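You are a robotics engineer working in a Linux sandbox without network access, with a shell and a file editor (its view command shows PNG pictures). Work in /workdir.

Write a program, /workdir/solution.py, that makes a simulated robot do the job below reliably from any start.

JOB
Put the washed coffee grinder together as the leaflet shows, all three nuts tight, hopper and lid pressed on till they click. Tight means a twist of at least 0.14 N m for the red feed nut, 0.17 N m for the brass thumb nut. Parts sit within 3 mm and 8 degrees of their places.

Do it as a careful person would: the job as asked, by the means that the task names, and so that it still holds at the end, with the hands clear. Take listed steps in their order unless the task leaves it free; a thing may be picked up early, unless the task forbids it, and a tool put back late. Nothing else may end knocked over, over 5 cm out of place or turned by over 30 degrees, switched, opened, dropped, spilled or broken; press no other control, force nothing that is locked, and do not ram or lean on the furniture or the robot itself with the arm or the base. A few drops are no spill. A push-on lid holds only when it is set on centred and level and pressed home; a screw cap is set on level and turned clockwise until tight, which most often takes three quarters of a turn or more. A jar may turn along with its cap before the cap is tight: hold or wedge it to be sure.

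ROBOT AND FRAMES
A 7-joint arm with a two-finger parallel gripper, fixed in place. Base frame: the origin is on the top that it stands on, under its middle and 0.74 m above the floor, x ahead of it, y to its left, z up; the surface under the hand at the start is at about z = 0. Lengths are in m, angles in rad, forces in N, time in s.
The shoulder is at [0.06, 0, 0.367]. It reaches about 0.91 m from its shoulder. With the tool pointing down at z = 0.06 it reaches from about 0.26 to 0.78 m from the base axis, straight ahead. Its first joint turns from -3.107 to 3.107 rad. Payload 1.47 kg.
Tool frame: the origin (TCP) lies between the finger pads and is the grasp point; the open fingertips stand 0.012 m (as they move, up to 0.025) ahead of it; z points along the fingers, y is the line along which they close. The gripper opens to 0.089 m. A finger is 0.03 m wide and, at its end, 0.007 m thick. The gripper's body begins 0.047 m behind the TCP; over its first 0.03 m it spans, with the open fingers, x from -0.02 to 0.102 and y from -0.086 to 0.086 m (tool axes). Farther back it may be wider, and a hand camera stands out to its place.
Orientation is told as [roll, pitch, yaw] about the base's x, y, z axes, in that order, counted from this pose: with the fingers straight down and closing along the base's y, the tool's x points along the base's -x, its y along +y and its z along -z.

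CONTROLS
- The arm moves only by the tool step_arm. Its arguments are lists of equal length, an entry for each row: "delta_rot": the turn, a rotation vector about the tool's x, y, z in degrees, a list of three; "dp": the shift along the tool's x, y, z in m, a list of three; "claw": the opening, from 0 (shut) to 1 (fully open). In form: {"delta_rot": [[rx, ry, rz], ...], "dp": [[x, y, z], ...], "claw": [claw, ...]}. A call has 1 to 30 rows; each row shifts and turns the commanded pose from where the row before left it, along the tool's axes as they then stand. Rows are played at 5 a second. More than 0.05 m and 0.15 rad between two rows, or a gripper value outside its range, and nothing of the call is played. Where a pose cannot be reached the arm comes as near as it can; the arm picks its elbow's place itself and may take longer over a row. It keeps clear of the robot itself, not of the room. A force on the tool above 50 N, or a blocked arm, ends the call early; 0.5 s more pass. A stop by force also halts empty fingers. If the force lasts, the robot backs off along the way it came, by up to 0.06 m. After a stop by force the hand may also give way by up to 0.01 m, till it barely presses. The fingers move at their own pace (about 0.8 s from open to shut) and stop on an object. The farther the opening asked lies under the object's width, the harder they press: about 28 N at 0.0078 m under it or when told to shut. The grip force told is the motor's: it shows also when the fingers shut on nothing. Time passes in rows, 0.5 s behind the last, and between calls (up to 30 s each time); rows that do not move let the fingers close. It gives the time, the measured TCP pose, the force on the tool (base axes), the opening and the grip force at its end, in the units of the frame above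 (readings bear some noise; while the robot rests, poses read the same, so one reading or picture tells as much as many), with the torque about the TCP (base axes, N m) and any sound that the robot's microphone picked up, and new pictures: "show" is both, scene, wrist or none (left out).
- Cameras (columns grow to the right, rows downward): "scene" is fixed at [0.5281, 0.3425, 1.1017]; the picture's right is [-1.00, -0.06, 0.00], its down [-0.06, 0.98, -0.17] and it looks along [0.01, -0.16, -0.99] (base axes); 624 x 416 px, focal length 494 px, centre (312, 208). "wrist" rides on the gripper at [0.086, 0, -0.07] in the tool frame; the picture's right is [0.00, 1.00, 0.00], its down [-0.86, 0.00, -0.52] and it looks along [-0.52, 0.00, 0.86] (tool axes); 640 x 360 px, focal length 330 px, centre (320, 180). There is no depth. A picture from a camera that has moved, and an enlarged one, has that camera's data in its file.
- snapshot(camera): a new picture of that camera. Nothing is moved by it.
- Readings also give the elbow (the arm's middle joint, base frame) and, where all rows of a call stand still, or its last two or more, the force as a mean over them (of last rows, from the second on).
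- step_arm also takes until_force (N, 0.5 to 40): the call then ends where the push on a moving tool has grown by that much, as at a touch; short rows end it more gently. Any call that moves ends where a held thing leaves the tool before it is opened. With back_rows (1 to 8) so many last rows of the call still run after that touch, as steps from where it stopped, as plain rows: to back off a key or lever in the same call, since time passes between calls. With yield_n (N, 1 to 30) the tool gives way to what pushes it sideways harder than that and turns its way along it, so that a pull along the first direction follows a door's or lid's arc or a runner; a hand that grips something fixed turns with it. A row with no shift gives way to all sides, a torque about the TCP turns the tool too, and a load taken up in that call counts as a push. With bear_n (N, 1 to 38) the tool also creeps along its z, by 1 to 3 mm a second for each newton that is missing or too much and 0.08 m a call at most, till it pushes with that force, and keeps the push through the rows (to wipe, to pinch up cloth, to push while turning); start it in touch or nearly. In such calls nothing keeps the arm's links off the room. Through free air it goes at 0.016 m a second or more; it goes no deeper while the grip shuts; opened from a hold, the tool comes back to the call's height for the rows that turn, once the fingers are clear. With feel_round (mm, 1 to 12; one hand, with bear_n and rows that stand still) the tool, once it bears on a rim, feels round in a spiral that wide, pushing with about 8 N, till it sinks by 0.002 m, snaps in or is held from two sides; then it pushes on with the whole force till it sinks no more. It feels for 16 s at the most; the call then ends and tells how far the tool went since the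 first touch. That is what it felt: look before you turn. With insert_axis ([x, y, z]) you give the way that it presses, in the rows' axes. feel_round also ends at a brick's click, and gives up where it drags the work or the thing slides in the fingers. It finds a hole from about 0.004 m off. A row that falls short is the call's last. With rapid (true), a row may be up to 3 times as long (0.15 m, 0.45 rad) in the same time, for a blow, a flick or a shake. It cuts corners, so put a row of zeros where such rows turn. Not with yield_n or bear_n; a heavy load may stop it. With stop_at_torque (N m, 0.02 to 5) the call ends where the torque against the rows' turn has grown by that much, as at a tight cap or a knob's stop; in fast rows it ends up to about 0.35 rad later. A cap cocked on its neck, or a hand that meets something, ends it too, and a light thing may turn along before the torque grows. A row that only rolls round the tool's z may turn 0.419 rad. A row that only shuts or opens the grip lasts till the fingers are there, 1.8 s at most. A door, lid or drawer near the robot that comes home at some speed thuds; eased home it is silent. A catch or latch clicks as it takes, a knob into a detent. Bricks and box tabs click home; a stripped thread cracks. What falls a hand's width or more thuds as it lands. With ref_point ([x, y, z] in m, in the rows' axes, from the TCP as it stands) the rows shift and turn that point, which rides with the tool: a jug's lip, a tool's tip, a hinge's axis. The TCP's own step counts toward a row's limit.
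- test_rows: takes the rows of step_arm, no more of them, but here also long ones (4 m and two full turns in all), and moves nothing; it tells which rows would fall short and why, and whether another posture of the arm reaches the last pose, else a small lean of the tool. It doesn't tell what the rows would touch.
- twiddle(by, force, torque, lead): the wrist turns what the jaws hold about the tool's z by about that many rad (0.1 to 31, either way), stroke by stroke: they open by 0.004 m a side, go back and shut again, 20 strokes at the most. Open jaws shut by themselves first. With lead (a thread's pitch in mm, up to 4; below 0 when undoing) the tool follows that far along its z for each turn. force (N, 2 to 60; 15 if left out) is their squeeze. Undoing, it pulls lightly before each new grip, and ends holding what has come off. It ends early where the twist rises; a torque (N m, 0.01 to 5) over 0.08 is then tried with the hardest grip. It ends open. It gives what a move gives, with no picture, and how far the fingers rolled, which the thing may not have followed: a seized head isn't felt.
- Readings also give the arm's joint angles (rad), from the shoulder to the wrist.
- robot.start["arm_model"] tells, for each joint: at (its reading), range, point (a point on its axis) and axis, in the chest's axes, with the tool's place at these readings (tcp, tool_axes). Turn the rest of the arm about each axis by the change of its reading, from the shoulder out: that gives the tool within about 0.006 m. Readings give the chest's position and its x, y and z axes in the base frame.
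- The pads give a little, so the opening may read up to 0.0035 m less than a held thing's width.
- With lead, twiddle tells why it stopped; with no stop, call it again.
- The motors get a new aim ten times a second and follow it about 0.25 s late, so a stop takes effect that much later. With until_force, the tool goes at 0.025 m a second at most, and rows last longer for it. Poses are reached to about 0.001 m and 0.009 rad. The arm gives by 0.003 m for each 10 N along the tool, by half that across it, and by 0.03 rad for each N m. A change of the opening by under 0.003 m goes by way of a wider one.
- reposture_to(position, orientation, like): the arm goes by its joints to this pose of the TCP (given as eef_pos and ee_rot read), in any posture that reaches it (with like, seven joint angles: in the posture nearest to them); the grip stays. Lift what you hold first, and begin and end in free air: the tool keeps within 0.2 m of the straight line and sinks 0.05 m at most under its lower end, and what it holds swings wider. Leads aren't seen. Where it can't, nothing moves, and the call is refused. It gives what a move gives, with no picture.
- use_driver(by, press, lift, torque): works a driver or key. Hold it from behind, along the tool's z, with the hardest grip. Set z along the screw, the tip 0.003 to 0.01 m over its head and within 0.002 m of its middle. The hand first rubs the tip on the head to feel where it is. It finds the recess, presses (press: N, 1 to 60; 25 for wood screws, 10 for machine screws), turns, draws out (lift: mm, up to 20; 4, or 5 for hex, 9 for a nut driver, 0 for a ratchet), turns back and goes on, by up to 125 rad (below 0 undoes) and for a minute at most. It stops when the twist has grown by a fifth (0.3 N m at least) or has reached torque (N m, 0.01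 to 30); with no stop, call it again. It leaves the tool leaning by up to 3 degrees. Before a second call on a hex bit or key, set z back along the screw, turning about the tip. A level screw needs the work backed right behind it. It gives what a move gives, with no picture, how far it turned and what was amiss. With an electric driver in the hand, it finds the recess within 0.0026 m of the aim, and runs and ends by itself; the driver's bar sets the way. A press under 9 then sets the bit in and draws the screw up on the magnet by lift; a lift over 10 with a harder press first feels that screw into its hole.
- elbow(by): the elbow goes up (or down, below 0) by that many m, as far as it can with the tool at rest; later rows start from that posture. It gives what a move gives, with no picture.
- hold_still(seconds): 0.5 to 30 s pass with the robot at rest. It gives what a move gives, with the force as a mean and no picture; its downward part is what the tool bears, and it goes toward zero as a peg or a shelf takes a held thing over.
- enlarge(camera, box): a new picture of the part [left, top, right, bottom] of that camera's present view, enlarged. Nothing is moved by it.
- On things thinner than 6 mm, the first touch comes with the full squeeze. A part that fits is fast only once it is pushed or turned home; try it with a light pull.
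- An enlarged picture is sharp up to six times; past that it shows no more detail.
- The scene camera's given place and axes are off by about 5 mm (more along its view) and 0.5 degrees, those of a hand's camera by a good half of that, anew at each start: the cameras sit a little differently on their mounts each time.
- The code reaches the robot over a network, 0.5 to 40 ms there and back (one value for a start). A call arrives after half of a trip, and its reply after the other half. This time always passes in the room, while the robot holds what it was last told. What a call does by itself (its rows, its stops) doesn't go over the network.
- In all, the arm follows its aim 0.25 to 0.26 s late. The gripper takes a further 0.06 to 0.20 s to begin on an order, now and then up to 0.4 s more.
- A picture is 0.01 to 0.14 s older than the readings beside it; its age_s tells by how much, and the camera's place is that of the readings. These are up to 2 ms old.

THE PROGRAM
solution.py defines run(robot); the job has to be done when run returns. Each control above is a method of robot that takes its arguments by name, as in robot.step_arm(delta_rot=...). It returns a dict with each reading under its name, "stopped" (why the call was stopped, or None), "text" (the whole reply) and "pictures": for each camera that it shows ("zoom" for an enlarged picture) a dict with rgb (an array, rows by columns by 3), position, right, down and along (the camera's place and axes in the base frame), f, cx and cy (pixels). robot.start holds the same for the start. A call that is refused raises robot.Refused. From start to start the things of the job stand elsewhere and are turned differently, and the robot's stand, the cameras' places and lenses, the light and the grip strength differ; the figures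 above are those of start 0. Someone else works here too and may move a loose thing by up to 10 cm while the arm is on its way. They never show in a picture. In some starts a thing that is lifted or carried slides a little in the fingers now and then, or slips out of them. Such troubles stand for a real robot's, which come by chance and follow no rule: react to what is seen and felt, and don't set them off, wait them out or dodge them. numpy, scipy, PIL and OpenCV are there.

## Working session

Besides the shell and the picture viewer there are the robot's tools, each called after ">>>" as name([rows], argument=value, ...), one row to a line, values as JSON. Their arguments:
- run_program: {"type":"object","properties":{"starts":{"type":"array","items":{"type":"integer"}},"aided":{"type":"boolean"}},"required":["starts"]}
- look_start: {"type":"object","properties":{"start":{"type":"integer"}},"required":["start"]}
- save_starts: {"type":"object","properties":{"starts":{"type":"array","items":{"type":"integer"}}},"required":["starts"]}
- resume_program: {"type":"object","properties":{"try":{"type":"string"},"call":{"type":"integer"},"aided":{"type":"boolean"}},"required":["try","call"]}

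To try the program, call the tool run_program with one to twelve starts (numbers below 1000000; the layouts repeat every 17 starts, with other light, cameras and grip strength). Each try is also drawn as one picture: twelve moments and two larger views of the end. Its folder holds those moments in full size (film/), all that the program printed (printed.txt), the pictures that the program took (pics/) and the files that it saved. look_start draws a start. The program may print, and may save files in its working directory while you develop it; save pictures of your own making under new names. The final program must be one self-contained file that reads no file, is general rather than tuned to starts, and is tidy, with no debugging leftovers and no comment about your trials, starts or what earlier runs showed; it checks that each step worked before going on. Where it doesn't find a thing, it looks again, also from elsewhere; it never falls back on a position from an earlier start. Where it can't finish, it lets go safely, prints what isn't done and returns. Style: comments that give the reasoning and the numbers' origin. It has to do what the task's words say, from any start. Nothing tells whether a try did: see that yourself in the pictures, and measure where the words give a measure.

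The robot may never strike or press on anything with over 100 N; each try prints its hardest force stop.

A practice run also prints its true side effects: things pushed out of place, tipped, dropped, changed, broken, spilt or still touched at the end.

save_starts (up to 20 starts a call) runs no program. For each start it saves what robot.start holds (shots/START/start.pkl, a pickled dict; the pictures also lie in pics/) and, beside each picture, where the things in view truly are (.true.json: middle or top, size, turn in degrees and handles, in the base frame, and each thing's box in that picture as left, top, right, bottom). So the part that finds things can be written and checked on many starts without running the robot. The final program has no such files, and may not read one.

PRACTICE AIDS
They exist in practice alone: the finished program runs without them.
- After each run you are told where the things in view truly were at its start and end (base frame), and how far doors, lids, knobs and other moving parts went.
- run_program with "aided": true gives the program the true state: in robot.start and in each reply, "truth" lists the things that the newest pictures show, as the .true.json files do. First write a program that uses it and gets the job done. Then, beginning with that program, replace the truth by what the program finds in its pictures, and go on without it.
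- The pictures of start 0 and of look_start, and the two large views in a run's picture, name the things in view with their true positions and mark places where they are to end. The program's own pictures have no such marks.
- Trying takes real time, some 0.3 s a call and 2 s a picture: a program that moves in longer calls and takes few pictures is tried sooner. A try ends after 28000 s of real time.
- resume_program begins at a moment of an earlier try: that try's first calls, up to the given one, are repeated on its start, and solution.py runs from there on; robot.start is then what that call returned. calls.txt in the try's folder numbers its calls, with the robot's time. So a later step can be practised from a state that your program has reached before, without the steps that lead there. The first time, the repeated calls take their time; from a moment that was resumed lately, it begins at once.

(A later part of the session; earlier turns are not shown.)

```bash
cd /workdir; cat src/e_sight.py src/f_room.py src/g_scan.py src/h_eyes.py
```

```text
# --------------------------------------------------------------- pictures

class Picture:
    """Pixels, and the pose of the camera (x right, y down, z along) that took them."""

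    def __init__(self, rgb, camera, f, centre):
        self.rgb, self.camera, self.f, self.centre = rgb, camera, f, np.array(centre)
        self.size = np.array(rgb.shape[1::-1])
        self.in_front = []  # (shape, pose) of the fingers, where they are in view
        self.hidden = np.zeros(rgb.shape[:2], np.uint8)  # where the robot itself shows
        # The root evens out the grain between dark and bright parts.
        self.smooth = cv2.GaussianBlur(16 * np.sqrt(rgb.astype(np.float32) + 4), (0, 0), 0.7)

    @classmethod
    def of(cls, shot):
        u, _, vt = np.linalg.svd(np.array([shot["right"], shot["down"], shot["along"]]).T)
        return cls(shot["rgb"], pose(shot["position"], u @ vt), shot["f"],
                   (shot["cx"] - 0.5, shot["cy"] - 0.5))

    @property
    def eye(self):
        return self.camera[:3, 3]

    def pixels(self, points):
        p = apply(inv(self.camera), points)
        return self.centre + self.f * p[..., :2] / np.maximum(p[..., 2:], 1e-3)

    def rays(self, uv):
        """Lines of sight, in the camera's axes."""
        uv = (np.asarray(uv) - self.centre) / self.f
        return np.concatenate([uv, np.ones_like(uv[..., :1])], -1)

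    def on_level(self, uv, z=0.0):
        rays = self.rays(uv) @ self.camera[:3, :3].T
        return self.eye + rays * (z - self.eye[2]) / np.minimum(rays[..., 2:], -1e-3)

    def shows(self, uv, border=3):
        return ((uv > border) & (uv < self.size - 1 - border)).all(-1)

    def silhouette(self, shape, T, corner=(0, 0), size=None):
        """A mask of the shape, for the whole picture or a window of it."""
        mask = np.zeros((self.size if size is None else size)[::-1], np.uint8)
        for lump in shape.lumps:
            corners = np.round(self.pixels(apply(T, lump)) - corner).astype(np.int32)
            cv2.fillConvexPoly(mask, cv2.convexHull(corners), 1)
        return mask

    def nearest_edges(self, uv, across, reach):
        """For each pixel, how far across the best colour step lies, and its strength."""
        t = np.arange(-reach - 1, reach + 1.01, 0.5)
        profile = 0
        for aside in (-1.5, 0, 1.5):
            xy = (uv + aside * across[:, ::-1] * [1, -1])[:, None] + t[:, None] * across[:, None]
            profile += cv2.remap(self.smooth, xy.astype(np.float32), None, cv2.INTER_LINEAR,
                                 borderMode=cv2.BORDER_REPLICATE) / 3
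        step, t = np.linalg.norm(profile[:, 2:] - profile[:, :-2], axis=2), t[2:-2]
        before, here, after = step[:, :-2], step[:, 1:-1], step[:, 2:]
        # Among clear steps the nearer one wins.
        worth = np.minimum(here, 30) * np.exp(-(t / reach) ** 2) * (here >= before) * (here > after)
        pick = np.arange(len(uv)), worth.argmax(1)
        a, b, c = before[pick], here[pick], after[pick]
        offset = t[pick[1]] + 0.25 * (a - c) / np.minimum(a - 2 * b + c, -1e-6)
        found = worth[pick] > 0
        return np.where(found, offset, 0), np.where(found, b, 0)

    def trace(self, T, edges):
        """For edges of a thing at T: the places, pixels and pixel directions
        of those in view."""
        points = apply(T, edges[0])
        uv = self.pixels(points)
        tangent = self.pixels(points + 0.1 * MM * edges[1] @ T[:3, :3].T) - uv
        length = np.linalg.norm(tangent, axis=1)
        keep = self.shows(uv)
        keep &= length > 0.1 * length[keep].max(initial=0)  # not those seen end on
        return points[keep], uv[keep], tangent[keep] / length[keep, None]


def unblocked_edges(shape, T, eye, blockers):
    points, along = shape.edges(apply(inv(T), eye))
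    keep = np.ones(len(points), bool)
    for other, place in blockers:
        keep &= ~other.hides(apply(inv(place) @ T, points), apply(inv(place), eye))
    return points[keep], along[keep]


def nudge(p):
    return pose(p[:3], rot(p[3:]))


def fit(shape, T, pictures, give, frame=None, blockers=(), reach=1.5 * MM, camera_give=None):
    """Moves the shape till its edges lie on those in the pictures.

    give is how far T may be off: three shifts and three turns, in the axes of
    frame. With camera_give the cameras are corrected too, all alike. Returns
    the pose, the share of its edges that were found, and the cameras' nudge."""
    frame = pose(T[:3, 3]) if frame is None else frame
    give = np.maximum(np.r_[give, np.zeros(6) if camera_give is None else camera_give], 1e-7)
    p, place = np.zeros(12), T
    models = [unblocked_edges(shape, T, picture.eye, [*blockers, *picture.in_front])
              for picture in pictures]
    for span in reach * np.array([1, 0.7, 0.5, 0.3, 0.3]):
        rows, seen = [], 0
        for picture, edges in zip(pictures, models):
            # Nudging the camera is the same as nudging the scene the other way.
            camera = picture.camera
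            back = camera @ inv(nudge(p[6:])) @ inv(camera)
            points, uv, tangent = picture.trace(back @ place, edges)
            if len(points) < 12:
                continue
            pixel = norm(points.mean(0) - picture.eye) / picture.f
            across = tangent[:, ::-1] * [1, -1]
            offset, strength = picture.nearest_edges(uv, across, max(span / pixel, 1.5))
            # Each edge found fixes a plane through the eye that the point must lie in.
            target = uv + offset[:, None] * across
            normal = np.cross(picture.rays(target), picture.rays(target + tangent))
            normal /= np.linalg.norm(normal, axis=1, keepdims=True)
            local = apply(inv(camera), points)
            in_frame = apply(inv(frame), points)
            normal_f = normal @ (inv(frame) @ camera)[:3, :3].T
            J = np.hstack([normal_f, np.cross(in_frame, normal_f),
                           -normal, -np.cross(local, normal)])
            # Neighbouring points err alike: a picture counts as some 30 points,
            # each good to 0.08 mm or a quarter of a pixel.
            weight = np.clip(strength / 20, 0, 1) * (strength > 4) * 30 / len(points)
            rows.append(np.c_[J, (normal * local).sum(1), weight / max(0.08 * MM, pixel / 4) ** 2,
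                              np.full(len(J), max(span / 3, 0.15 * MM, pixel / 2))])
            seen += len(points)
        if not rows:
            return T, 0.0, np.eye(4)
        rows = np.vstack(rows)
        J, (miss, weight, scale), step = rows[:, :12] * give, rows[:, 12:].T, np.zeros(12)
        for _ in range(6):
            w = weight / (1 + ((miss + J @ step) / scale) ** 2) ** 2
            step = -np.linalg.solve(J.T @ (J * w[:, None]) + np.eye(12),
                                    J.T @ (w * miss) + p / give)
        p += step * give
        place = frame @ nudge(p[:6]) @ inv(frame) @ T
    found = (weight > 0) & (np.abs(miss + J @ step) < 2 * scale)
    return place, found.sum() / seen, nudge(p[6:])


# ------------------------------------------------------------------- room

class Block:
    """Room that something takes up: a box at T from lo to hi, or the cylinder
    within it, less its bore. A slope cuts it down to a wedge that rises along its y."""

    def __init__(self, T, lo, hi, cylinder=False, bore=0.0, slope=None):
        lo, hi = np.array(lo), np.array(hi)
        self.frame = T @ pose((lo + hi) / 2)
        self.half, self.bore, self.slope = (hi - lo) / 2, bore, slope
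        self.corner = self.half[:2].min() if cylinder else 0.0
        self.top = self.frame[2, 3] + np.abs(T[2, :3]) @ self.half

    def distance(self, points):
        p = apply(inv(self.frame), points)
        q = np.abs(p) - self.half
        x, y = q[..., 0] + self.corner, q[..., 1] + self.corner
        side = np.hypot(np.maximum(x, 0), np.maximum(y, 0)) - self.corner
        if self.bore:
            side = np.maximum(side, self.bore - np.hypot(p[..., 0], p[..., 1]))
        distance = np.hypot(np.maximum(side, 0), np.maximum(q[..., 2], 0))
        if self.slope:
            rise = (p[..., 2] - self.slope * p[..., 1]) / np.hypot(1, self.slope)
            return np.maximum(distance, rise)
        return distance


def blocks_of(shape, T):
    if shape is LEAFLET:
        # 10 mm are added all round, for a place that is known from afar only.
        return [Block(T, (-0.22, -0.11, 0), (0.22, 0.048, 0.275), slope=275 / 158),
                Block(T, (-0.22, 0.048, 0), (0.22, 0.1, 0.275))]
    solids = [s for s in shape.solids if not s.cut]
    blocks = [Block(T, lump.min(0), lump.max(0), True, solid.profile[:, 0].min() * MM)
              if isinstance(solid, Lathe) else Block(T, lump.min(0), lump.max(0))
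              for solid, lump in zip(solids, shape.lumps)]
    if shape is BASE:
        blocks.append(Block(T, (-0.08, -0.045, 0), (0.08, 0.055, 0.07)))
    return blocks


# The robot's own stand, as the scene camera shows it: the plate, the round
# foot under it and the arm's column on it.
STAND = [Block(np.eye(4), (-0.13, -0.127, 0.065), (0.144, 0.222, 0.102)),
         Block(np.eye(4), (-0.12, -0.12, 0), (0.12, 0.12, 0.07), cylinder=True),
         Block(np.eye(4), (0.005, -0.055, 0.1), (0.115, 0.055, 0.42), cylinder=True)]

TABLE = Block(np.eye(4), (-2, -2, -1), (2, 2, 0))
# Any loose part may have been moved unseen, so the hand travels over the tallest.
CLUTTER = Block(np.eye(4), (-2, -2, 0), (2, 2, HOPPER.height))

# One finger as it hides things from the hand camera, 1 mm larger all round:
# its pad's face at y = 0, its tip at z = 0.
FINGER = Shape(box(-17, 17, -1, 8.5, -70, 1), box(-10, 10, 0, 14, -70, -6),
               box(-17, 17, 0, 36, -90, -32))


def fingers(tool, width):
    return [(FINGER, tool @ flat(0, 0, turn) @ pose((0, width / 2, tip_reach(width))))
            for turn in (0, HALF)]


def hand_balls(width):
    """The hand as balls (x, y, z, radius) in the tool frame, from side views of it."""
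    # A finger, by (x, y out from its pad, z from its tip, radius) in mm. Its
    # outer link swings from 33 mm out to 46 mm as the hand shuts.
    finger = [(x, y, z, 0) for x in range(-15, 16, 5) for y in (0, 7) for z in (0, -6, -13, -22)]
    finger += [(x, 7, z, 7) for x in (-9, 0, 9) for z in (-15, -24, -34)]
    shut = 1 - width / FULL_WIDTH
    link = np.linspace((10, -44), (33 + 13 * shut, -79 + 13 * shut), 5)
    finger += [(x, y, z, 10) for x in (-7, 7) for y, z in link]
    finger = np.array(finger) * MM + [0, width / 2, tip_reach(width), 0]
    body = [(x, y, -62, 15) for x in (-6, 13) for y in range(-36, 37, 18)]
    body += [(3, y, z, r) for y in (-24, 0, 24) for z, r in ((-85, 28), (-110, 31))]
    body += [(0, y, -135, 38) for y in (-12, 12)] + [(0, 0, -168, 54), (0, 0, -215, 55)]
    casing = [(-45, y, z, 13) for y in (-14, 0, 14) for z in (-90, -106)]  # on the hand's back
    camera = [(x, y, z, 14) for x, z in ((84, -73), (98, -78), (88, -86))
              for y in (-5, 5)] + [(68, 0, -95, 12), (50, 0, -106, 14)]
    return np.vstack([finger, finger * [1, -1, 1, 1], np.array(body + casing + camera) * MM])


def clearance(poses, balls, blocks):
    """The least gap between the balls, carried through the poses, and the blocks."""
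    poses = np.array(poses)
    points = balls[:, :3] @ poses[:, :3, :3].transpose(0, 2, 1) + poses[:, None, :3, 3]
    gap = 0.05  # more than this is of no interest
    for block in blocks:
        near = block.distance(poses[:, :3, 3]) < 0.2 + 0.15 * (block.half[2] > 0.1)
        if near.any():
            gap = min(gap, (block.distance(points[near]) - balls[:, 3]).min())
    return gap

# ---------------------------------------------------------------- finding

def blur(image, sigma):
    return cv2.GaussianBlur(image.astype(np.float32), (0, 0), sigma)


def disc(radius):
    return cv2.getStructuringElement(cv2.MORPH_ELLIPSE, (2 * radius + 1,) * 2)


def table_colour(tint):
    """The table is the big blue thing: its log colour, and the pixels like it."""
    blue, bright = tint[..., 2] - tint[..., 0], tint.mean(-1)
    bluish = (blue > 0.17) & (bright > np.log(55))
    if bluish.mean() < 0.02:
        raise Trouble("no table in the picture")
    colour = np.median(tint[bluish], axis=0)
    like = (np.abs(blue - colour[2] + colour[0]) < 0.22) & (np.abs(bright - colour.mean()) < 0.55)
    return colour, like & (blue > 0.1)


class TopView(Picture):
    """A picture redrawn as if its camera looked straight down, with a
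    millimetre of the table to each pixel, and what is bare table in it."""
    WAYS = 8  # edge directions told apart
    MARGIN = 40  # the farthest that a search slides, in pixels

    def __init__(self, source):
        _, like = table_colour(np.log(blur(source.rgb, 1) + 10))
        like = cv2.morphologyEx(like.astype(np.uint8), cv2.MORPH_OPEN, disc(3))
        ground = source.on_level(np.argwhere(like)[::7, ::-1])[:, :2]
        lo = np.maximum(ground.min(0) - 0.04, [-0.4, -1.0])
        hi = np.minimum(ground.max(0) + 0.04, [1.05, 1.0])
        if (hi - lo).min() < 0.05:
            raise Trouble("no table in the picture")
        x, y = np.meshgrid(np.arange(lo[0], hi[0], MM), np.arange(hi[1], lo[1], -MM))
        uv = source.pixels(np.dstack([x, y, 0 * x])).astype(np.float32)
        rgb = cv2.remap(source.rgb, uv, None, cv2.INTER_LINEAR, borderMode=cv2.BORDER_REPLICATE)
        eye = source.eye
        super().__init__(rgb, pose(eye, HAND_DOWN), eye[2] / MM,
                         ((eye[0] - lo[0]) / MM, (hi[1] - eye[1]) / MM))
        self.source = source
        self.valid = source.shows(uv, 1) & (cv2.remap(source.hidden, uv, None, 0) == 0)
        self.find_edges()
        self.find_table()

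    def find_edges(self):
        dx, dy = (cv2.Sobel(self.smooth, cv2.CV_32F, *d) / 8 for d in ((1, 0), (0, 1)))
        xx, yy, xy = (dx * dx).sum(2), (dy * dy).sum(2), (dx * dy).sum(2)
        self.slope = np.sqrt(xx + yy)
        across = np.arctan2(2 * xy, xx - yy) / 2
        ridge = self.slope >= 0.97 * blur(self.slope, 1.2)
        strength = np.clip((self.slope - 1.5) / 4, 0, 1) * ridge * self.valid
        self.edge_maps = np.stack([
            (100 * blur(strength * (np.abs(wrap(across - k * np.pi / self.WAYS, np.pi)) < 0.4),
                        0.6)).astype(np.uint8) for k in range(self.WAYS)])
        self.edge_maps = np.pad(self.edge_maps, [(0,), (self.MARGIN,), (self.MARGIN,)])

    def find_table(self):
        tint = np.log(blur(self.rgb, 0.8) + 10)
        _, like = table_colour(np.where(self.valid[..., None], tint, 0))
        like &= self.valid & (self.slope < 4)
        # The light varies over the table, so compare with the table close by.
        small = cv2.resize(np.dstack([tint * like[..., None], like]), None, fx=0.125, fy=0.125,
                           interpolation=cv2.INTER_AREA)
        small = blur(small, 3) + 0.01 * blur(small, 15) + 1e-6 * small.mean((0, 1))
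        self.tint = tint - cv2.resize(small[..., :3] / small[..., 3:], tuple(self.size))
        bright = self.tint.mean(2)
        hue = np.linalg.norm(self.tint - bright[..., None], axis=2)
        bare = like & (hue < 0.1) & (bright > -0.35) & (bright < 0.25)
        self.bare = cv2.morphologyEx(bare.astype(np.uint8), cv2.MORPH_OPEN, disc(2)) > 0
        # The table is the hull of its large bare patches.
        _, label, stats, _ = cv2.connectedComponentsWithStats(self.bare.astype(np.uint8))
        area = np.r_[0, stats[1:, cv2.CC_STAT_AREA]]
        self.table = np.zeros(bare.shape, np.uint8)
        if area.max() > 0:
            hull = cv2.convexHull(cv2.findNonZero((area > area.max() / 8)[label].astype(np.uint8)))
            cv2.fillConvexPoly(self.table, hull, 1)
        self.table = (self.table > 0) & self.valid
        # Rings show the table through their middle; 50 mm across at the most.
        self.covered = self.table & (area < 2200)[label]

    def spots(self):
        """Middles and radii of the round patches that cover the table and
        have some bare table round them, largest first."""
        depth = cv2.distanceTransform(self.covered.astype(np.uint8), cv2.DIST_L2, 5)
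        peaks = np.argwhere((depth >= cv2.dilate(depth, disc(4))) & (depth > 5) & (depth < 95))
        circle = np.c_[np.cos(np.arange(0, WHOLE, 0.1)), np.sin(np.arange(0, WHOLE, 0.1))]
        found = []
        for v, u in sorted(peaks.tolist(), key=lambda p: -depth[p[0], p[1]]):
            ring = np.clip((u, v) + (1.3 * depth[v, u] + 10) * circle, 0, self.size - 1).astype(int)
            if (self.bare[ring[:, 1], ring[:, 0]].mean() > 0.15
                    and all(np.hypot(u - a, v - b) > 0.8 * r for a, b, r in found)):
                found.append((u, v, depth[v, u]))
        return found

    def slide(self, shape, T, reach):
        """The best shift of up to reach pixels for the shape's edges, and its worth."""
        points, uv, tangent = self.trace(T, shape.sketch(apply(inv(T), self.eye)))
        if len(uv) < 12:
            return 0.0, T
        way = np.round(np.arctan2(tangent[:, 0], -tangent[:, 1]) * self.WAYS / np.pi).astype(int)
        windows = np.lib.stride_tricks.sliding_window_view(
            self.edge_maps, (2 * reach + 1,) * 2, axis=(1, 2))
        u, v = (np.round(uv).astype(int) + self.MARGIN - reach).T
        worth = windows[way % self.WAYS, v, u].sum(0, dtype=np.uint16) / len(uv)
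        row, col = np.unravel_index(worth.argmax(), worth.shape)
        lifted = 1 - points[:, 2].mean() / self.eye[2]  # what is nearer the eye moves faster
        return worth.max() / 100, shifted(T, np.array([col - reach, reach - row, 0]) * MM * lifted)

    def outline(self, shape, T):
        """A window of the picture and the shape's silhouette in it."""
        uv = self.pixels(apply(T, shape.points))
        lo = np.clip(uv.min(0) - 11, 0, self.size - 1).astype(int)
        hi = np.clip(uv.max(0) + 11, lo + 1, self.size).astype(int)
        return np.s_[lo[1]:hi[1], lo[0]:hi[0]], self.silhouette(shape, T, lo, hi - lo)

    def judge(self, shape, T, hue):
        """From 0 to 1: how well the silhouette is covered, how bare a band
        round it is, and how near the hue inside is to the given one."""
        window, mask = self.outline(shape, T)
        band = cv2.dilate(mask, disc(9)) > cv2.dilate(mask, disc(4))
        inside = (mask > 0) & ~self.bare[window]
        if not inside.any() or not band.any():
            return 0.0
        table = self.table[window]
        covered = (self.covered[window] | ~table)[mask > 0].mean()
        bare = (self.bare[window] + 0.6 * ~table)[band].mean()
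        red, green, blue = np.median(self.tint[window][inside], axis=0)
        off = np.abs(np.array([red - blue, red - green]) - hue) / (0.3 * hue + [0.15, 0.07])
        # Glare bleaches metal, so a wrong hue counts for a third at the most.
        return covered ** 2 * min(bare / 0.7, 1) ** 0.5 * (1 - np.clip(off.max() - 1, 0, 1) / 3)

    def try_kind(self, kind, rest, u, v):
        """How well the kind, resting that way, explains the spot, and in which pose."""
        shape = kind.shape
        weight = apply(rest, shape.weight)
        middle = self.on_level((u, v), weight[2])
        period = kind.period if abs(rest[2, 2]) > 0.99 else WHOLE
        yaws = np.arange(0, period + 1e-6, np.clip(3 * MM / shape.radius, 0.05, 0.2))
        reach = int(4 + 0.55 * min(kind.core / MM, 45))
        rest = shifted(rest, -weight * [1, 1, 0])
        worth, T = max((self.slide(shape, flat(*middle[:2], yaw) @ rest, reach) for yaw in yaws),
                       key=lambda tried: tried[0])
        if worth < 0.25:
            return 0.0, T
        give = [3 * MM, 3 * MM, 0, 0, 0, 0.1 * (period > 0)]
        T, share, _ = fit(shape, T, [self.source], give, reach=2 * MM)
        # A thing cut off by the picture's border is no sure find.
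        whole = self.source.shows(self.source.pixels(apply(T, shape.points))).mean()
        return share * min(worth / 0.45, 1) * whole * self.judge(shape, T, kind.hue), T

    def claim(self, taken, shape, T):
        """Marks the silhouette as taken, unless it largely is already."""
        window, mask = self.outline(shape, T)
        if not mask.any() or taken[window][mask > 0].mean() > 0.35:
            return False
        taken[window] |= mask > 0
        return True

    def find(self, kinds, known=(), within=None, fallen=False):
        """The things of these kinds, as (score, kind, pose), best first. What
        the known (shape, pose) pairs explain is passed over, and with within =
        (pose, distance) so is all that lies farther from there. Unless they
        may have fallen, the things are taken to stand upright."""
        taken, found = np.zeros(self.bare.shape, bool), []
        for shape, T in known:
            window, mask = self.outline(shape, T)
            taken[window] |= mask > 0
        sure = taken.copy()
        for u, v, radius in self.spots():
            if sure[v, u] or within and apart(pose(self.on_level((u, v))), within[0]) > within[1]:
                continue
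            for kind in kinds:
                if not (0.2 if fallen else 0.5) * kind.core < radius * MM < 1.4 * kind.core + 7 * MM:
                    continue
                for rest in kind.rests if fallen else kind.rests[:1]:
                    score, T = self.try_kind(kind, rest, u, v)
                    if score > 0.42:
                        found.append((score, kind, T))
                    if score > 0.72:
                        self.claim(sure, kind.shape, T)
        found.sort(key=lambda one: -one[0])
        return [one for one in found if self.claim(taken, one[1].shape, one[2])]

    def find_leaflet(self):
        """A score from 0 to 1 and the leaflet's pose. It is a large pale patch,
        and any long straight side of such a patch may be its lower edge."""
        pale = self.covered & (self.tint.mean(2) > -0.3) & (self.tint[..., 2] < self.tint[..., 0] - 0.1)
        contours, _ = cv2.findContours(cv2.morphologyEx(pale.astype(np.uint8), cv2.MORPH_CLOSE, disc(3)),
                                       cv2.RETR_EXTERNAL, cv2.CHAIN_APPROX_SIMPLE)
        best = 0.0, None
        for hull in (cv2.convexHull(c) for c in contours if cv2.contourArea(c) > 15000):
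            patch = cv2.fillConvexPoly(np.zeros(pale.shape, np.uint8), hull, 1).astype(bool) & self.table
            corners = self.on_level(cv2.approxPolyDP(hull, 4, True)[:, 0].astype(float))
            for a, b in zip(corners, np.roll(corners, 1, 0)):
                for end, turn, side in [(a, 0, 1), (b, 0, -1), (a, HALF, -1), (b, HALF, 1)]:
                    T = flat(*end[:2], np.arctan2(*(b - a)[1::-1]) + turn) @ flat(side * 0.21, 0.0965)
                    if norm(b - a) > 0.08 and self.overlap(T, patch) > 0.6:
                        T, share, _ = fit(LEAFLET, T, [self], [0.01, 0.01, 0, 0, 0, 0.03], reach=6 * MM)
                        best = max(best, (share ** 0.5 * self.overlap(T, patch) ** 3, T),
                                   key=lambda one: one[0])
        return best

    def overlap(self, T, patch):
        """How nearly a leaflet at T makes that patch. Its lower edge must be well
        in view, with the table before it."""
        before = self.pixels(apply(T, np.linspace((-0.2, -0.115, 0), (0.2, -0.115, 0), 40)))
        u, v = before[self.shows(before)].astype(int).T
        face = (self.silhouette(LEAFLET, T) > 0) & self.table
        return (face & patch).sum() / (face | patch).sum() * (self.bare[v, u].sum() > 12)

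# ---------------------------------------------------------------- cameras

class Eyes:
    """Takes pictures. The hand camera's place is taken from the tool's pose and
    a mount that gets corrected, since the one told is some mm off."""

    def __init__(self, robot, arm):
        self.robot, self.arm = robot, arm
        self.wide = Picture.of(robot.start["pictures"]["wrist"])
        self.told = self.mount = inv(arm.tool) @ self.wide.camera
        self.scene_error = np.zeros(3)

    def hand_view(self, points=None):
        """A picture from the hand, enlarged to the points if any are given."""
        self.arm.rest()
        if points is None:
            shot = self.robot.snapshot(camera="wrist")["pictures"]["wrist"]
        else:
            self.wide.camera, size = self.arm.tool @ self.mount, self.wide.size
            uv = self.wide.pixels(points)
            half = size * np.clip(((np.ptp(uv, axis=0) + 30) / size).max(), 0.2, 0.98) / 2
            middle = np.clip((uv.min(0) + uv.max(0)) / 2, half, size - half)
            frame = np.r_[middle - half, middle + half].tolist()
            shot = self.robot.enlarge(camera="wrist", box=frame)["pictures"]["zoom"]
        picture = Picture.of(shot)
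        # The camera's axes are told more finely than the tool's angles.
        picture.tool = pose(self.arm.tool[:3, 3], (picture.camera @ inv(self.told))[:3, :3])
        picture.camera = picture.tool @ self.mount
        picture.in_front = fingers(picture.tool, self.arm.width)
        for shape, T in picture.in_front:
            picture.hidden |= picture.silhouette(shape, T)
        return picture

    def scene_view(self):
        """The scene picture, pieced together from enlarged ninths of it."""
        whole = Picture.of(self.robot.snapshot(camera="scene")["pictures"]["scene"])
        width, height = whole.size
        rgb = cv2.resize(whole.rgb, (3 * width, 3 * height), interpolation=cv2.INTER_CUBIC)
        _, table = table_colour(np.log(blur(rgb, 2) + 10))
        for i, j in itertools.product(range(3), repeat=2):
            window = np.s_[j * height:(j + 1) * height, i * width:(i + 1) * width]
            if table[window].mean() > 0.04:
                frame = (np.array([i, j, i + 1, j + 1]) / 3 * [width, height, width, height])
                shot = self.robot.enlarge(camera="scene", box=frame.tolist())["pictures"]["zoom"]
                tile = cv2.resize(shot["rgb"], (width, height))
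                # Each ninth has an exposure of its own.
                gain = np.median(((rgb[window] + 1.0) / (tile + 1.0))[table[window]], axis=0)
                rgb[window] = np.clip(tile * gain, 0, 255)
        picture = Picture(rgb, shifted(whole.camera, -self.scene_error), 3 * whole.f,
                          3 * whole.centre + 1)
        self.mask_arm(picture)
        return picture

    def mask_arm(self, picture):
        """The white arm could pass for the leaflet, and the fingers for a part."""
        arm, own = self.arm, hand_balls(self.arm.width)
        links = arm.chain.balls(arm.joints)
        between = np.linspace(links[:-1], links[1:], 5).reshape(-1, 4)
        balls = np.vstack([between, np.c_[apply(arm.tool, own[:, :3]), own[:, 3]]])
        depths = apply(inv(picture.camera), balls[:, :3])[:, 2]
        for (u, v), radius, depth in zip(picture.pixels(balls[:, :3]), balls[:, 3], depths):
            if depth > 0.1:
                size = picture.f * (radius + 6 * MM) / depth
                cv2.circle(picture.hidden, (int(u), int(v)), int(size), 1, -1)
```

```bash
cd /workdir; cat src/i_job.py
```

```text
# -------------------------------------------------------------- workplace

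HIGH = 0.37  # a TCP height that clears the leaflet with any part in hand
PLAIN = 0.65  # the leaflet scores less only where little of it shows
SURE = 0.55  # share of edges found: 0.7 or more if a part is there, under 0.4 if not


class Thing:
    """A part at a pose. One that is in doubt may lie quite another way."""

    def __init__(self, kind, T, grip=None, doubt=False):
        self.kind, self.pose, self.grip, self.doubt = kind, T, grip, doubt
        self.measured = False  # from close by

    def points(self):
        return apply(self.pose, self.kind.shape.points)

    def on_table(self):
        """Whether it stands upright on the table."""
        return stands(self.pose) and self.pose[2, 3] < 0.01

    def balls(self):
        return np.pad(self.points()[::3], [(0, 0), (0, 1)])


def best_fit(shape, guesses, pictures, give, **options):
    """The pose and the share of found edges for the guess that fits best."""
    return max((fit(shape, T, pictures, give, **options)[:2] for T in guesses),
               key=lambda result: result[1])


class Workplace:
    """Knows what stands where, and moves the hand among it."""

    def __init__(self, robot):
        self.arm = Arm(robot)
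        self.eyes = Eyes(robot, self.arm)
        self.leaflet = self.base = None
        self.leaflet_score = 0.5  # the least that counts as a find
        self.loose, self.fitted = [], []  # the poses of fitted parts are on the base
        self.held = None  # its pose is in the tool frame
        self.lost = {}  # for a kind of which a part went astray: where that was
        self.table = np.zeros((0, 3))  # the corners of as much of it as has been seen
        self.lengthwise = 0.0  # the heading of its longest side

    # ---- moving

    def grinder(self):
        if self.base is None:
            return []
        return [(BASE, self.base)] + [(t.kind.shape, self.base @ t.pose) for t in self.fitted]

    def standing(self, *but):
        things = [(t.kind.shape, t.pose) for t in self.loose if t not in but]
        return things + self.grinder() + [(LEAFLET, self.leaflet)] * (self.leaflet is not None)

    def walls(self):
        """The table stands against a wall, behind the leaflet. Till that has
        been found, there may be one on either long side."""
        if self.leaflet is None:
            yaws, inside = self.lengthwise + np.array([0, HALF]), self.table
        else:
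            yaws = [yaw_of(self.leaflet) + wrap(self.lengthwise - yaw_of(self.leaflet), QUARTER)]
            inside = np.vstack([self.table, apply(self.leaflet, LEAFLET.points)])
        backs = [(W, apply(inv(W), inside)[:, 1].max()) for W in (flat(0, 0, yaw) for yaw in yaws)]
        # The robot's stand takes up 0.2 m in any case.
        return [Block(W, (-3, max(back, 0.2), -1), (3, 3, 2)) for W, back in backs]

    def ground(self):
        """Points 20 mm apart that lie 70 mm or more inside the table."""
        outline = self.table[:, :2].astype(np.float32)
        xs, ys = (np.arange(lo, hi, 0.02) for lo, hi in zip(outline.min(0), outline.max(0)))
        return np.array([(x, y, 0) for x in xs for y in ys
                         if cv2.pointPolygonTest(outline, (float(x), float(y)), True) > 0.07])

    def obstacles(self, *but):
        return self.walls() + [b for shape, T in self.standing(*but) for b in blocks_of(shape, T)]

    def blocks(self, *but):
        return STAND + self.obstacles(*but)

    def arm_room(self, postures):
        """The least gap between the arm's links and the room."""
        balls = np.vstack([self.arm.chain.balls(q) for q in postures])
        return min((block.distance(balls[:, :3]) - balls[:, 3]).min()
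                   for block in self.obstacles() + [TABLE] if block.top > 0.05 or block is TABLE)

    def reaches(self, path, spare=1.0):
        """Whether the arm can follow the poses, with its links 20 mm clear and
        its elbow 0.1 rad short of its end. The way to a pose that has been
        chosen so makes do with less to spare."""
        chain = self.arm.chain
        postures = chain.follow(path, chain.posture(path[0]), swings=False)
        return (postures is not None and max(q[3] for q in postures) < chain.range[3, 1] - 0.1 * spare
                and max(abs(stance(T)[3]) for T in path) < MAX_TWIST + 0.3
                and self.arm_room(postures) > 0.02 * spare)

    def route(self, goal):
        """Up, round and down, no higher than it takes to pass 20 mm clear.
        Close to the shoulder the arm cannot lift straight, so up may be outward too."""
        start, near = self.arm.aim, self.obstacles()
        balls = hand_balls(max(self.arm.width, self.arm.opening * (self.held is None)))
        if self.held:
            balls = np.vstack([balls, self.held.balls()])
        blocks = near + [CLUTTER]
        if self.base is not None:
            # The base may have been moved by 0.1 m too; its studs are cleared by 8 mm.
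            blocks.append(Block(self.base, (-0.17, -0.11, 0), (0.17, 0.11, BASE.height - 0.012)))
        # Closer than 10 mm to the stand only where the way begins or ends as close.
        least = min(clearance([start, goal], balls, STAND) - 2 * MM, 0.01)
        lowest = HIGH if self.leaflet is None else min(start[2, 3], goal[2, 3])
        heights = np.r_[np.arange(lowest, HIGH, 0.015), HIGH]
        for outward, z in itertools.product((0, 0.03, 0.07), heights):
            up, over = (at_height(T, max(z, T[2, 3])) for T in (start, goal))
            up = from_stance(stance(up) + [0, outward, 0, 0, 0, 0])
            rise, across = straight(start, up, 0.02 if outward else ROW_SHIFT), arc(up, over)
            if (clearance([up] + across, balls, blocks) > 0.02
                    and clearance(across, balls, STAND) > least
                    and (not outward or clearance(rise, balls, near) > 8 * MM)):
                # Rows that stand still keep the lagging arm from cutting corners.
                path = rise + [up] + across + [over] + straight(over, goal)
                if self.reaches(path, spare=0.4):
                    return path
        return None

    def can_go(self, goal, *then):
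        route = self.route(goal)
        return route is not None and self.arm.can_play(route + list(then))

    def mind_elbow(self, path):
        """The robot shares each turn between its first and third joints, so the
        elbow drifts aside. It is set back where the drift would pass 0.5 rad,
        or swung to where it stays 40 mm clear."""
        arm, chain = self.arm, self.arm.chain

        def cost(q):
            postures = chain.follow(path, q, swings=True)
            if postures is None:
                return 1.0
            return max(0.04 - self.arm_room(postures), 0) + 0.02 * abs(postures[-1][2])

        as_it_is = cost(arm.joints) - 0.01
        if as_it_is > 0:
            least, swing = min((cost(chain.posture(arm.aim, swing)) + 0.005 * abs(swing), swing)
                               for swing in np.arange(-0.75, 0.8, 0.25))
            if least < as_it_is + 0.005:
                arm.swing_elbow(swing)

    def go(self, goal):
        arm = self.arm
        if close(arm.aim, goal, 0.012, 0.1):
            path = straight(arm.aim, goal)
        elif path := self.route(goal):
            self.mind_elbow(path)
            path = straight(arm.aim, path[0]) + path[1:]
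        else:
            raise Trouble("there is no clear way for the hand")
        if not arm.play(path):
            raise Trouble("the hand did not get there: %s" % (arm.stopped or "it fell short"))
        if not close(arm.aim, arm.tool, 1.5 * MM, 0.012):
            arm.aim = arm.tool  # touches shift the robot's own aim a little; follow it

    def unfold(self):
        """Brings the arm into its elbow-up posture, high over the table."""
        arm = self.arm
        arm.move(at_height(arm.aim, max(HIGH, arm.aim[2, 3])))
        goal = from_stance([stance(arm.aim)[0], 0.31, HIGH, 0, 0, 0])
        arm.reposture(goal, arm.chain.posture(goal))

    def view_pose(self, target, distance, twist, lean):
        """A tool pose from which the hand camera looks at the target, or None."""
        T = hand(target, stance(pose(target, HAND_DOWN))[0] + twist, lean)
        camera = T @ self.eyes.mount
        T = shifted(T, target - camera[:3, 3] - distance * camera[:3, 2])
        if self.reaches([T]) and clearance([T], hand_balls(FULL_WIDTH), self.blocks()) > 0.022:
            return T
        return None

    def viewpoints(self, target, distance):
        """Takes the hand camera to one side of the target after another, some 25
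        degrees apart at least. The steepest view comes first."""
        taken = []
        for farther, lean, twist in itertools.product(
                (0, 0.08), (0.3, 0, 0.6, 0.9, -0.3, 1.2), (0, 1.5, -1.5, 0.8, -0.8, 2.2, -2.2)):
            goal = self.view_pose(target, distance + farther, twist, lean)
            if goal is None:
                continue
            along, eye = (goal @ self.eyes.mount)[:3, 2:].T
            hidden = any(shape.hides(apply(inv(T), [target]), apply(inv(T), eye))[0]
                         for shape, T in self.standing() if shape in (BASE, LEAFLET))
            if not hidden and all(along @ other < 0.9 for other in taken) and self.can_go(goal):
                taken.append(along)
                self.go(goal)
                yield

    def close_ups(self, target, radius, count=2):
        """Pictures of all within that radius of the target, from different sides."""
        around = target + radius * np.vstack([np.eye(3), -np.eye(3)])
        sides = itertools.islice(self.viewpoints(target, 0.19 + radius / 2), count)
        return [self.eyes.hand_view(around) for _ in sides]

    def views(self, around):
        """Pictures of the table from both cameras, spreading out from that point.
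        The arm hides another part of it from the scene camera each time."""
        left = [p for p in self.ground() if 0.25 < norm(p[:2] - SHOULDER[:2]) < 0.75]
        point, distance = around * [1, 1, 0] + 0.01 * UP, 0.3
        while point is not None:
            for _ in itertools.islice(self.viewpoints(point, distance), 2 if distance < 0.4 else 1):
                yield self.eyes.hand_view()
                yield self.eyes.scene_view()
            point, distance = min(left, key=lambda p: norm((p - around)[:2]), default=None), 0.47
            left = [p for p in left if norm(p - point) > 0.2]

    # ---- looking

    def note_table(self, view):
        """Widens the table's outline by what a scene picture shows of it."""
        hull = cv2.convexHull(cv2.findNonZero(view.table.astype(np.uint8)))
        corners = view.on_level(cv2.approxPolyDP(hull, 3, True)[:, 0].astype(float))
        if not len(self.table):
            # Sides along the picture's border are not the table's.
            sides = [b - a for a, b in zip(corners, np.roll(corners, 1, 0))
                     if view.source.shows(view.source.pixels((a + b) / 2), 15)]
            self.lengthwise = np.arctan2(*max(sides, key=norm)[1::-1])
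        corners = np.vstack([self.table, corners])
        self.table = corners[cv2.convexHull(corners[:, :2].astype(np.float32), returnPoints=False)[:, 0]]

    def take_in(self, picture, within=None, sought=None):
        """Notes what the picture shows of the things that stand on the table.
        New ones of the sought kind are left to the caller."""
        view = TopView(picture)
        if not picture.in_front:
            self.note_table(view)
        if self.leaflet_score < PLAIN:
            score, T = view.find_leaflet()
            if score > self.leaflet_score:
                self.leaflet_score, self.leaflet = score, T
        done = [t.kind for t in self.fitted + [self.held] if t]
        kinds = [k for k in STEPS if done.count(k) < len(k.seats)]
        upright = [t for t in self.loose if t.on_table()]
        seen = []
        for score, kind, T in view.find(kinds + [GRINDER] * (self.base is None),
                                        self.standing(*upright), within):
            if kind is GRINDER:
                self.base = T if self.base is None else self.base
                continue
            others = sorted((t for t in upright if t.kind is kind and t not in seen),
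                            key=lambda t: apart(t.pose, T))
            if others and apart(others[0].pose, T) < 0.02:
                thing = others[0]
                if thing.measured and apart(thing.pose, T) < 0.01:
                    T = thing.pose
            elif ([t.kind for t in self.loose] + done).count(kind) < len(kind.seats):
                if kind is sought:
                    continue
                thing = Thing(kind, T, doubt=kind in self.lost)
                self.loose.append(thing)
            elif others and score > 0.7 and apart(others[0].pose, T) < 0.13:
                thing = others[0]  # someone has moved it
            else:
                continue
            thing.pose = T
            seen.append(thing)
        return view

    def survey(self):
        self.take_in(self.eyes.scene_view())
        views = self.views(self.arm.tool[:3, 3])
        parts = sum(len(kind.seats) for kind in STEPS)
        while self.base is None or self.leaflet_score < PLAIN or len(self.loose) < parts:
            picture = next(views, None)
            if picture is None:
                break  # parts are looked for again when their turn comes
            self.take_in(picture)
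        if self.base is None or self.leaflet is None:
            raise Trouble("the base and the leaflet are not both to be seen")

    def find_base(self):
        """Finds the base in the hand camera's view, roughly, whatever is on it."""
        for _ in itertools.islice(self.viewpoints(self.base[:3, 3] + 0.15 * UP, 0.3), 4):
            picture = self.eyes.hand_view()
            view = TopView(picture)
            guesses = [view.try_kind(GRINDER, np.eye(4), u, v)[1] for u, v, radius in view.spots()
                       if radius > 35 and apart(pose(view.on_level((u, v))), self.base) < 0.22]
            T, share = max((self.fit_base([picture], T, 5 * MM) for T in guesses + [self.base]),
                           key=lambda result: result[1])
            if share > 0.5:
                self.base = T
                return
        raise Trouble("the base is not to be seen near where it was")

    def calibrate(self):
        """Looks at the base from several sides. Only the camera's true mount
        makes these views agree, so they fix both that and the base."""
        rough, pictures = self.base, []
        self.find_base()
        for twist, lean in ((0, 0.35), (2.1, 0), (-2.1, 0)):
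            goals = (self.view_pose(apply(self.base, (0, 0, 0.09)), distance, twist, lean)
                     for distance in (0.2, 0.24, 0.28))
            goal = next((T for T in goals if T is not None), None)
            if goal is not None:
                self.go(goal)
                pictures.append(self.eyes.hand_view(apply(self.base, np.vstack(BASE.lumps[1:]))))
                self.fit_mount(pictures, 5 * MM)
        # With the shaft where a held part will be, errors cancel just there.
        for twist in (-2.3, -0.8, 0.8, 2.3):
            goal = hand(apply(self.base, (0, 0, 0.165)), stance(self.base)[0] + twist)
            if clearance([goal], hand_balls(FULL_WIDTH), self.blocks()) > 0.01 and self.can_go(goal):
                self.go(goal)
                pictures.append(self.eyes.hand_view(
                    apply(self.base, np.vstack([BASE.lumps[1], BASE.lumps[4]]))))
                self.fit_mount(pictures, 2.5 * MM)
        if len(pictures) < 4 or self.fit_mount(pictures, 1.5 * MM) < SURE:
            raise Trouble("the views of the base do not agree")
        # All else that the scene camera showed is off by as much as the base was,
        # unless that is more than the camera's error and the base has been moved.
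        error = (rough - self.base)[:3, 3] * (apart(rough, self.base) < 0.03)
        self.eyes.scene_error += error
        self.table -= error
        self.leaflet = shifted(self.leaflet, -error)
        for thing in self.loose:
            thing.pose = shifted(thing.pose, -error)

    def fit_mount(self, pictures, reach):
        # The mount is told to about 3 mm across the view, 7 along it and 6 mrad.
        self.base, share, change = fit(
            BASE, self.base, pictures, [3 * MM, 3 * MM, 0, 0, 0, 0.03], reach=reach,
            camera_give=[3 * MM, 3 * MM, 7 * MM, 0.006, 0.006, 0.006])
        self.eyes.mount = self.eyes.mount @ change
        for picture in pictures:
            picture.camera = picture.tool @ self.eyes.mount
        return share

    def fit_base(self, pictures, guess, reach=3 * MM):
        """The base's pose and the share of its edges found, past all that is on it."""
        for picture in pictures if self.held else []:
            picture.in_front[2:] = [(self.held.kind.shape, picture.tool @ self.held.pose)]
        return fit(BASE, guess, pictures, [reach, reach, 0, 0, 0, 10 * reach], reach=reach,
                   blockers=[(t.kind.shape, guess @ t.pose) for t in self.fitted])[:2]

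    def base_stayed(self):
        """Checks the base from where the hand is. With much of it hidden, that
        is good to 1.3 mm and 0.025 rad only."""
        T, share = self.fit_base([self.eyes.hand_view()], self.base)
        slack = np.interp(share, (0.6, 0.85), (2.0, 1.0))
        return share > 0.45 and close(T, self.base, slack * MM, slack * 0.016)

    def measure_base(self):
        """Measures the base anew from three sides, after a search if need be."""
        for search in (False, True):
            if search:
                self.find_base()
            pictures = self.close_ups(self.base[:3, 3] + 0.145 * UP, 0.08, 3)
            T, share = self.fit_base(pictures, self.base)
            if share > 0.5:
                self.base = self.fit_base(pictures, T, 1.5 * MM)[0]
                return
        raise Trouble("the base cannot be measured")

    def examine(self, kind, T):
        """Finds out how a part lies that may have fallen, and notes it. Returns
        it, or None if close pictures from two sides do not show it."""
        shape, middle = kind.shape, apply(T, kind.shape.weight)
        pictures, guesses = self.close_ups(middle, shape.radius + 0.035), [T]
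        for picture in pictures:
            view = TopView(picture)
            expected = view.pixels(middle)
            u, v = next((spot[:2] for spot in view.spots()
                         if norm(spot[:2] - expected) < 15 + shape.radius / MM / 2), expected)
            guesses += [view.try_kind(kind, rest, u, v)[1] for rest in kind.rests]
        # It may lean on something, or rest a little otherwise than reckoned.
        T, share = best_fit(shape, guesses, pictures, [3 * MM, 3 * MM, MM, 0.04, 0.04, 0.15],
                            blockers=self.standing(), reach=2.5 * MM)
        if share < SURE:
            return None
        if shape in REVERSIBLE and T[2, 2] < -0.5:
            T = T @ pose((0, 0, shape.height), HAND_DOWN)
        thing = Thing(kind, flat(*T[:2, 3], yaw_of(T)) if stands(T) and T[2, 3] < 0.01 else T)
        thing.measured = True
        self.loose.append(thing)
        return thing

    def look_for(self, kind):
        """Finds a part that is not where it was, however it lies."""
        tried = []
        for picture in self.views(self.lost.get(kind, self.arm.tool[:3, 3])):
            view = self.take_in(picture, sought=kind)
            for _, _, T in view.find([kind], self.standing(), fallen=True):
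                if all(apart(T, other) > 0.015 for other in tried):
                    tried.append(T)
                    thing = self.examine(kind, T)
                    if thing is not None:
                        return thing
        raise Trouble("the %s is nowhere to be seen" % kind.name)
```

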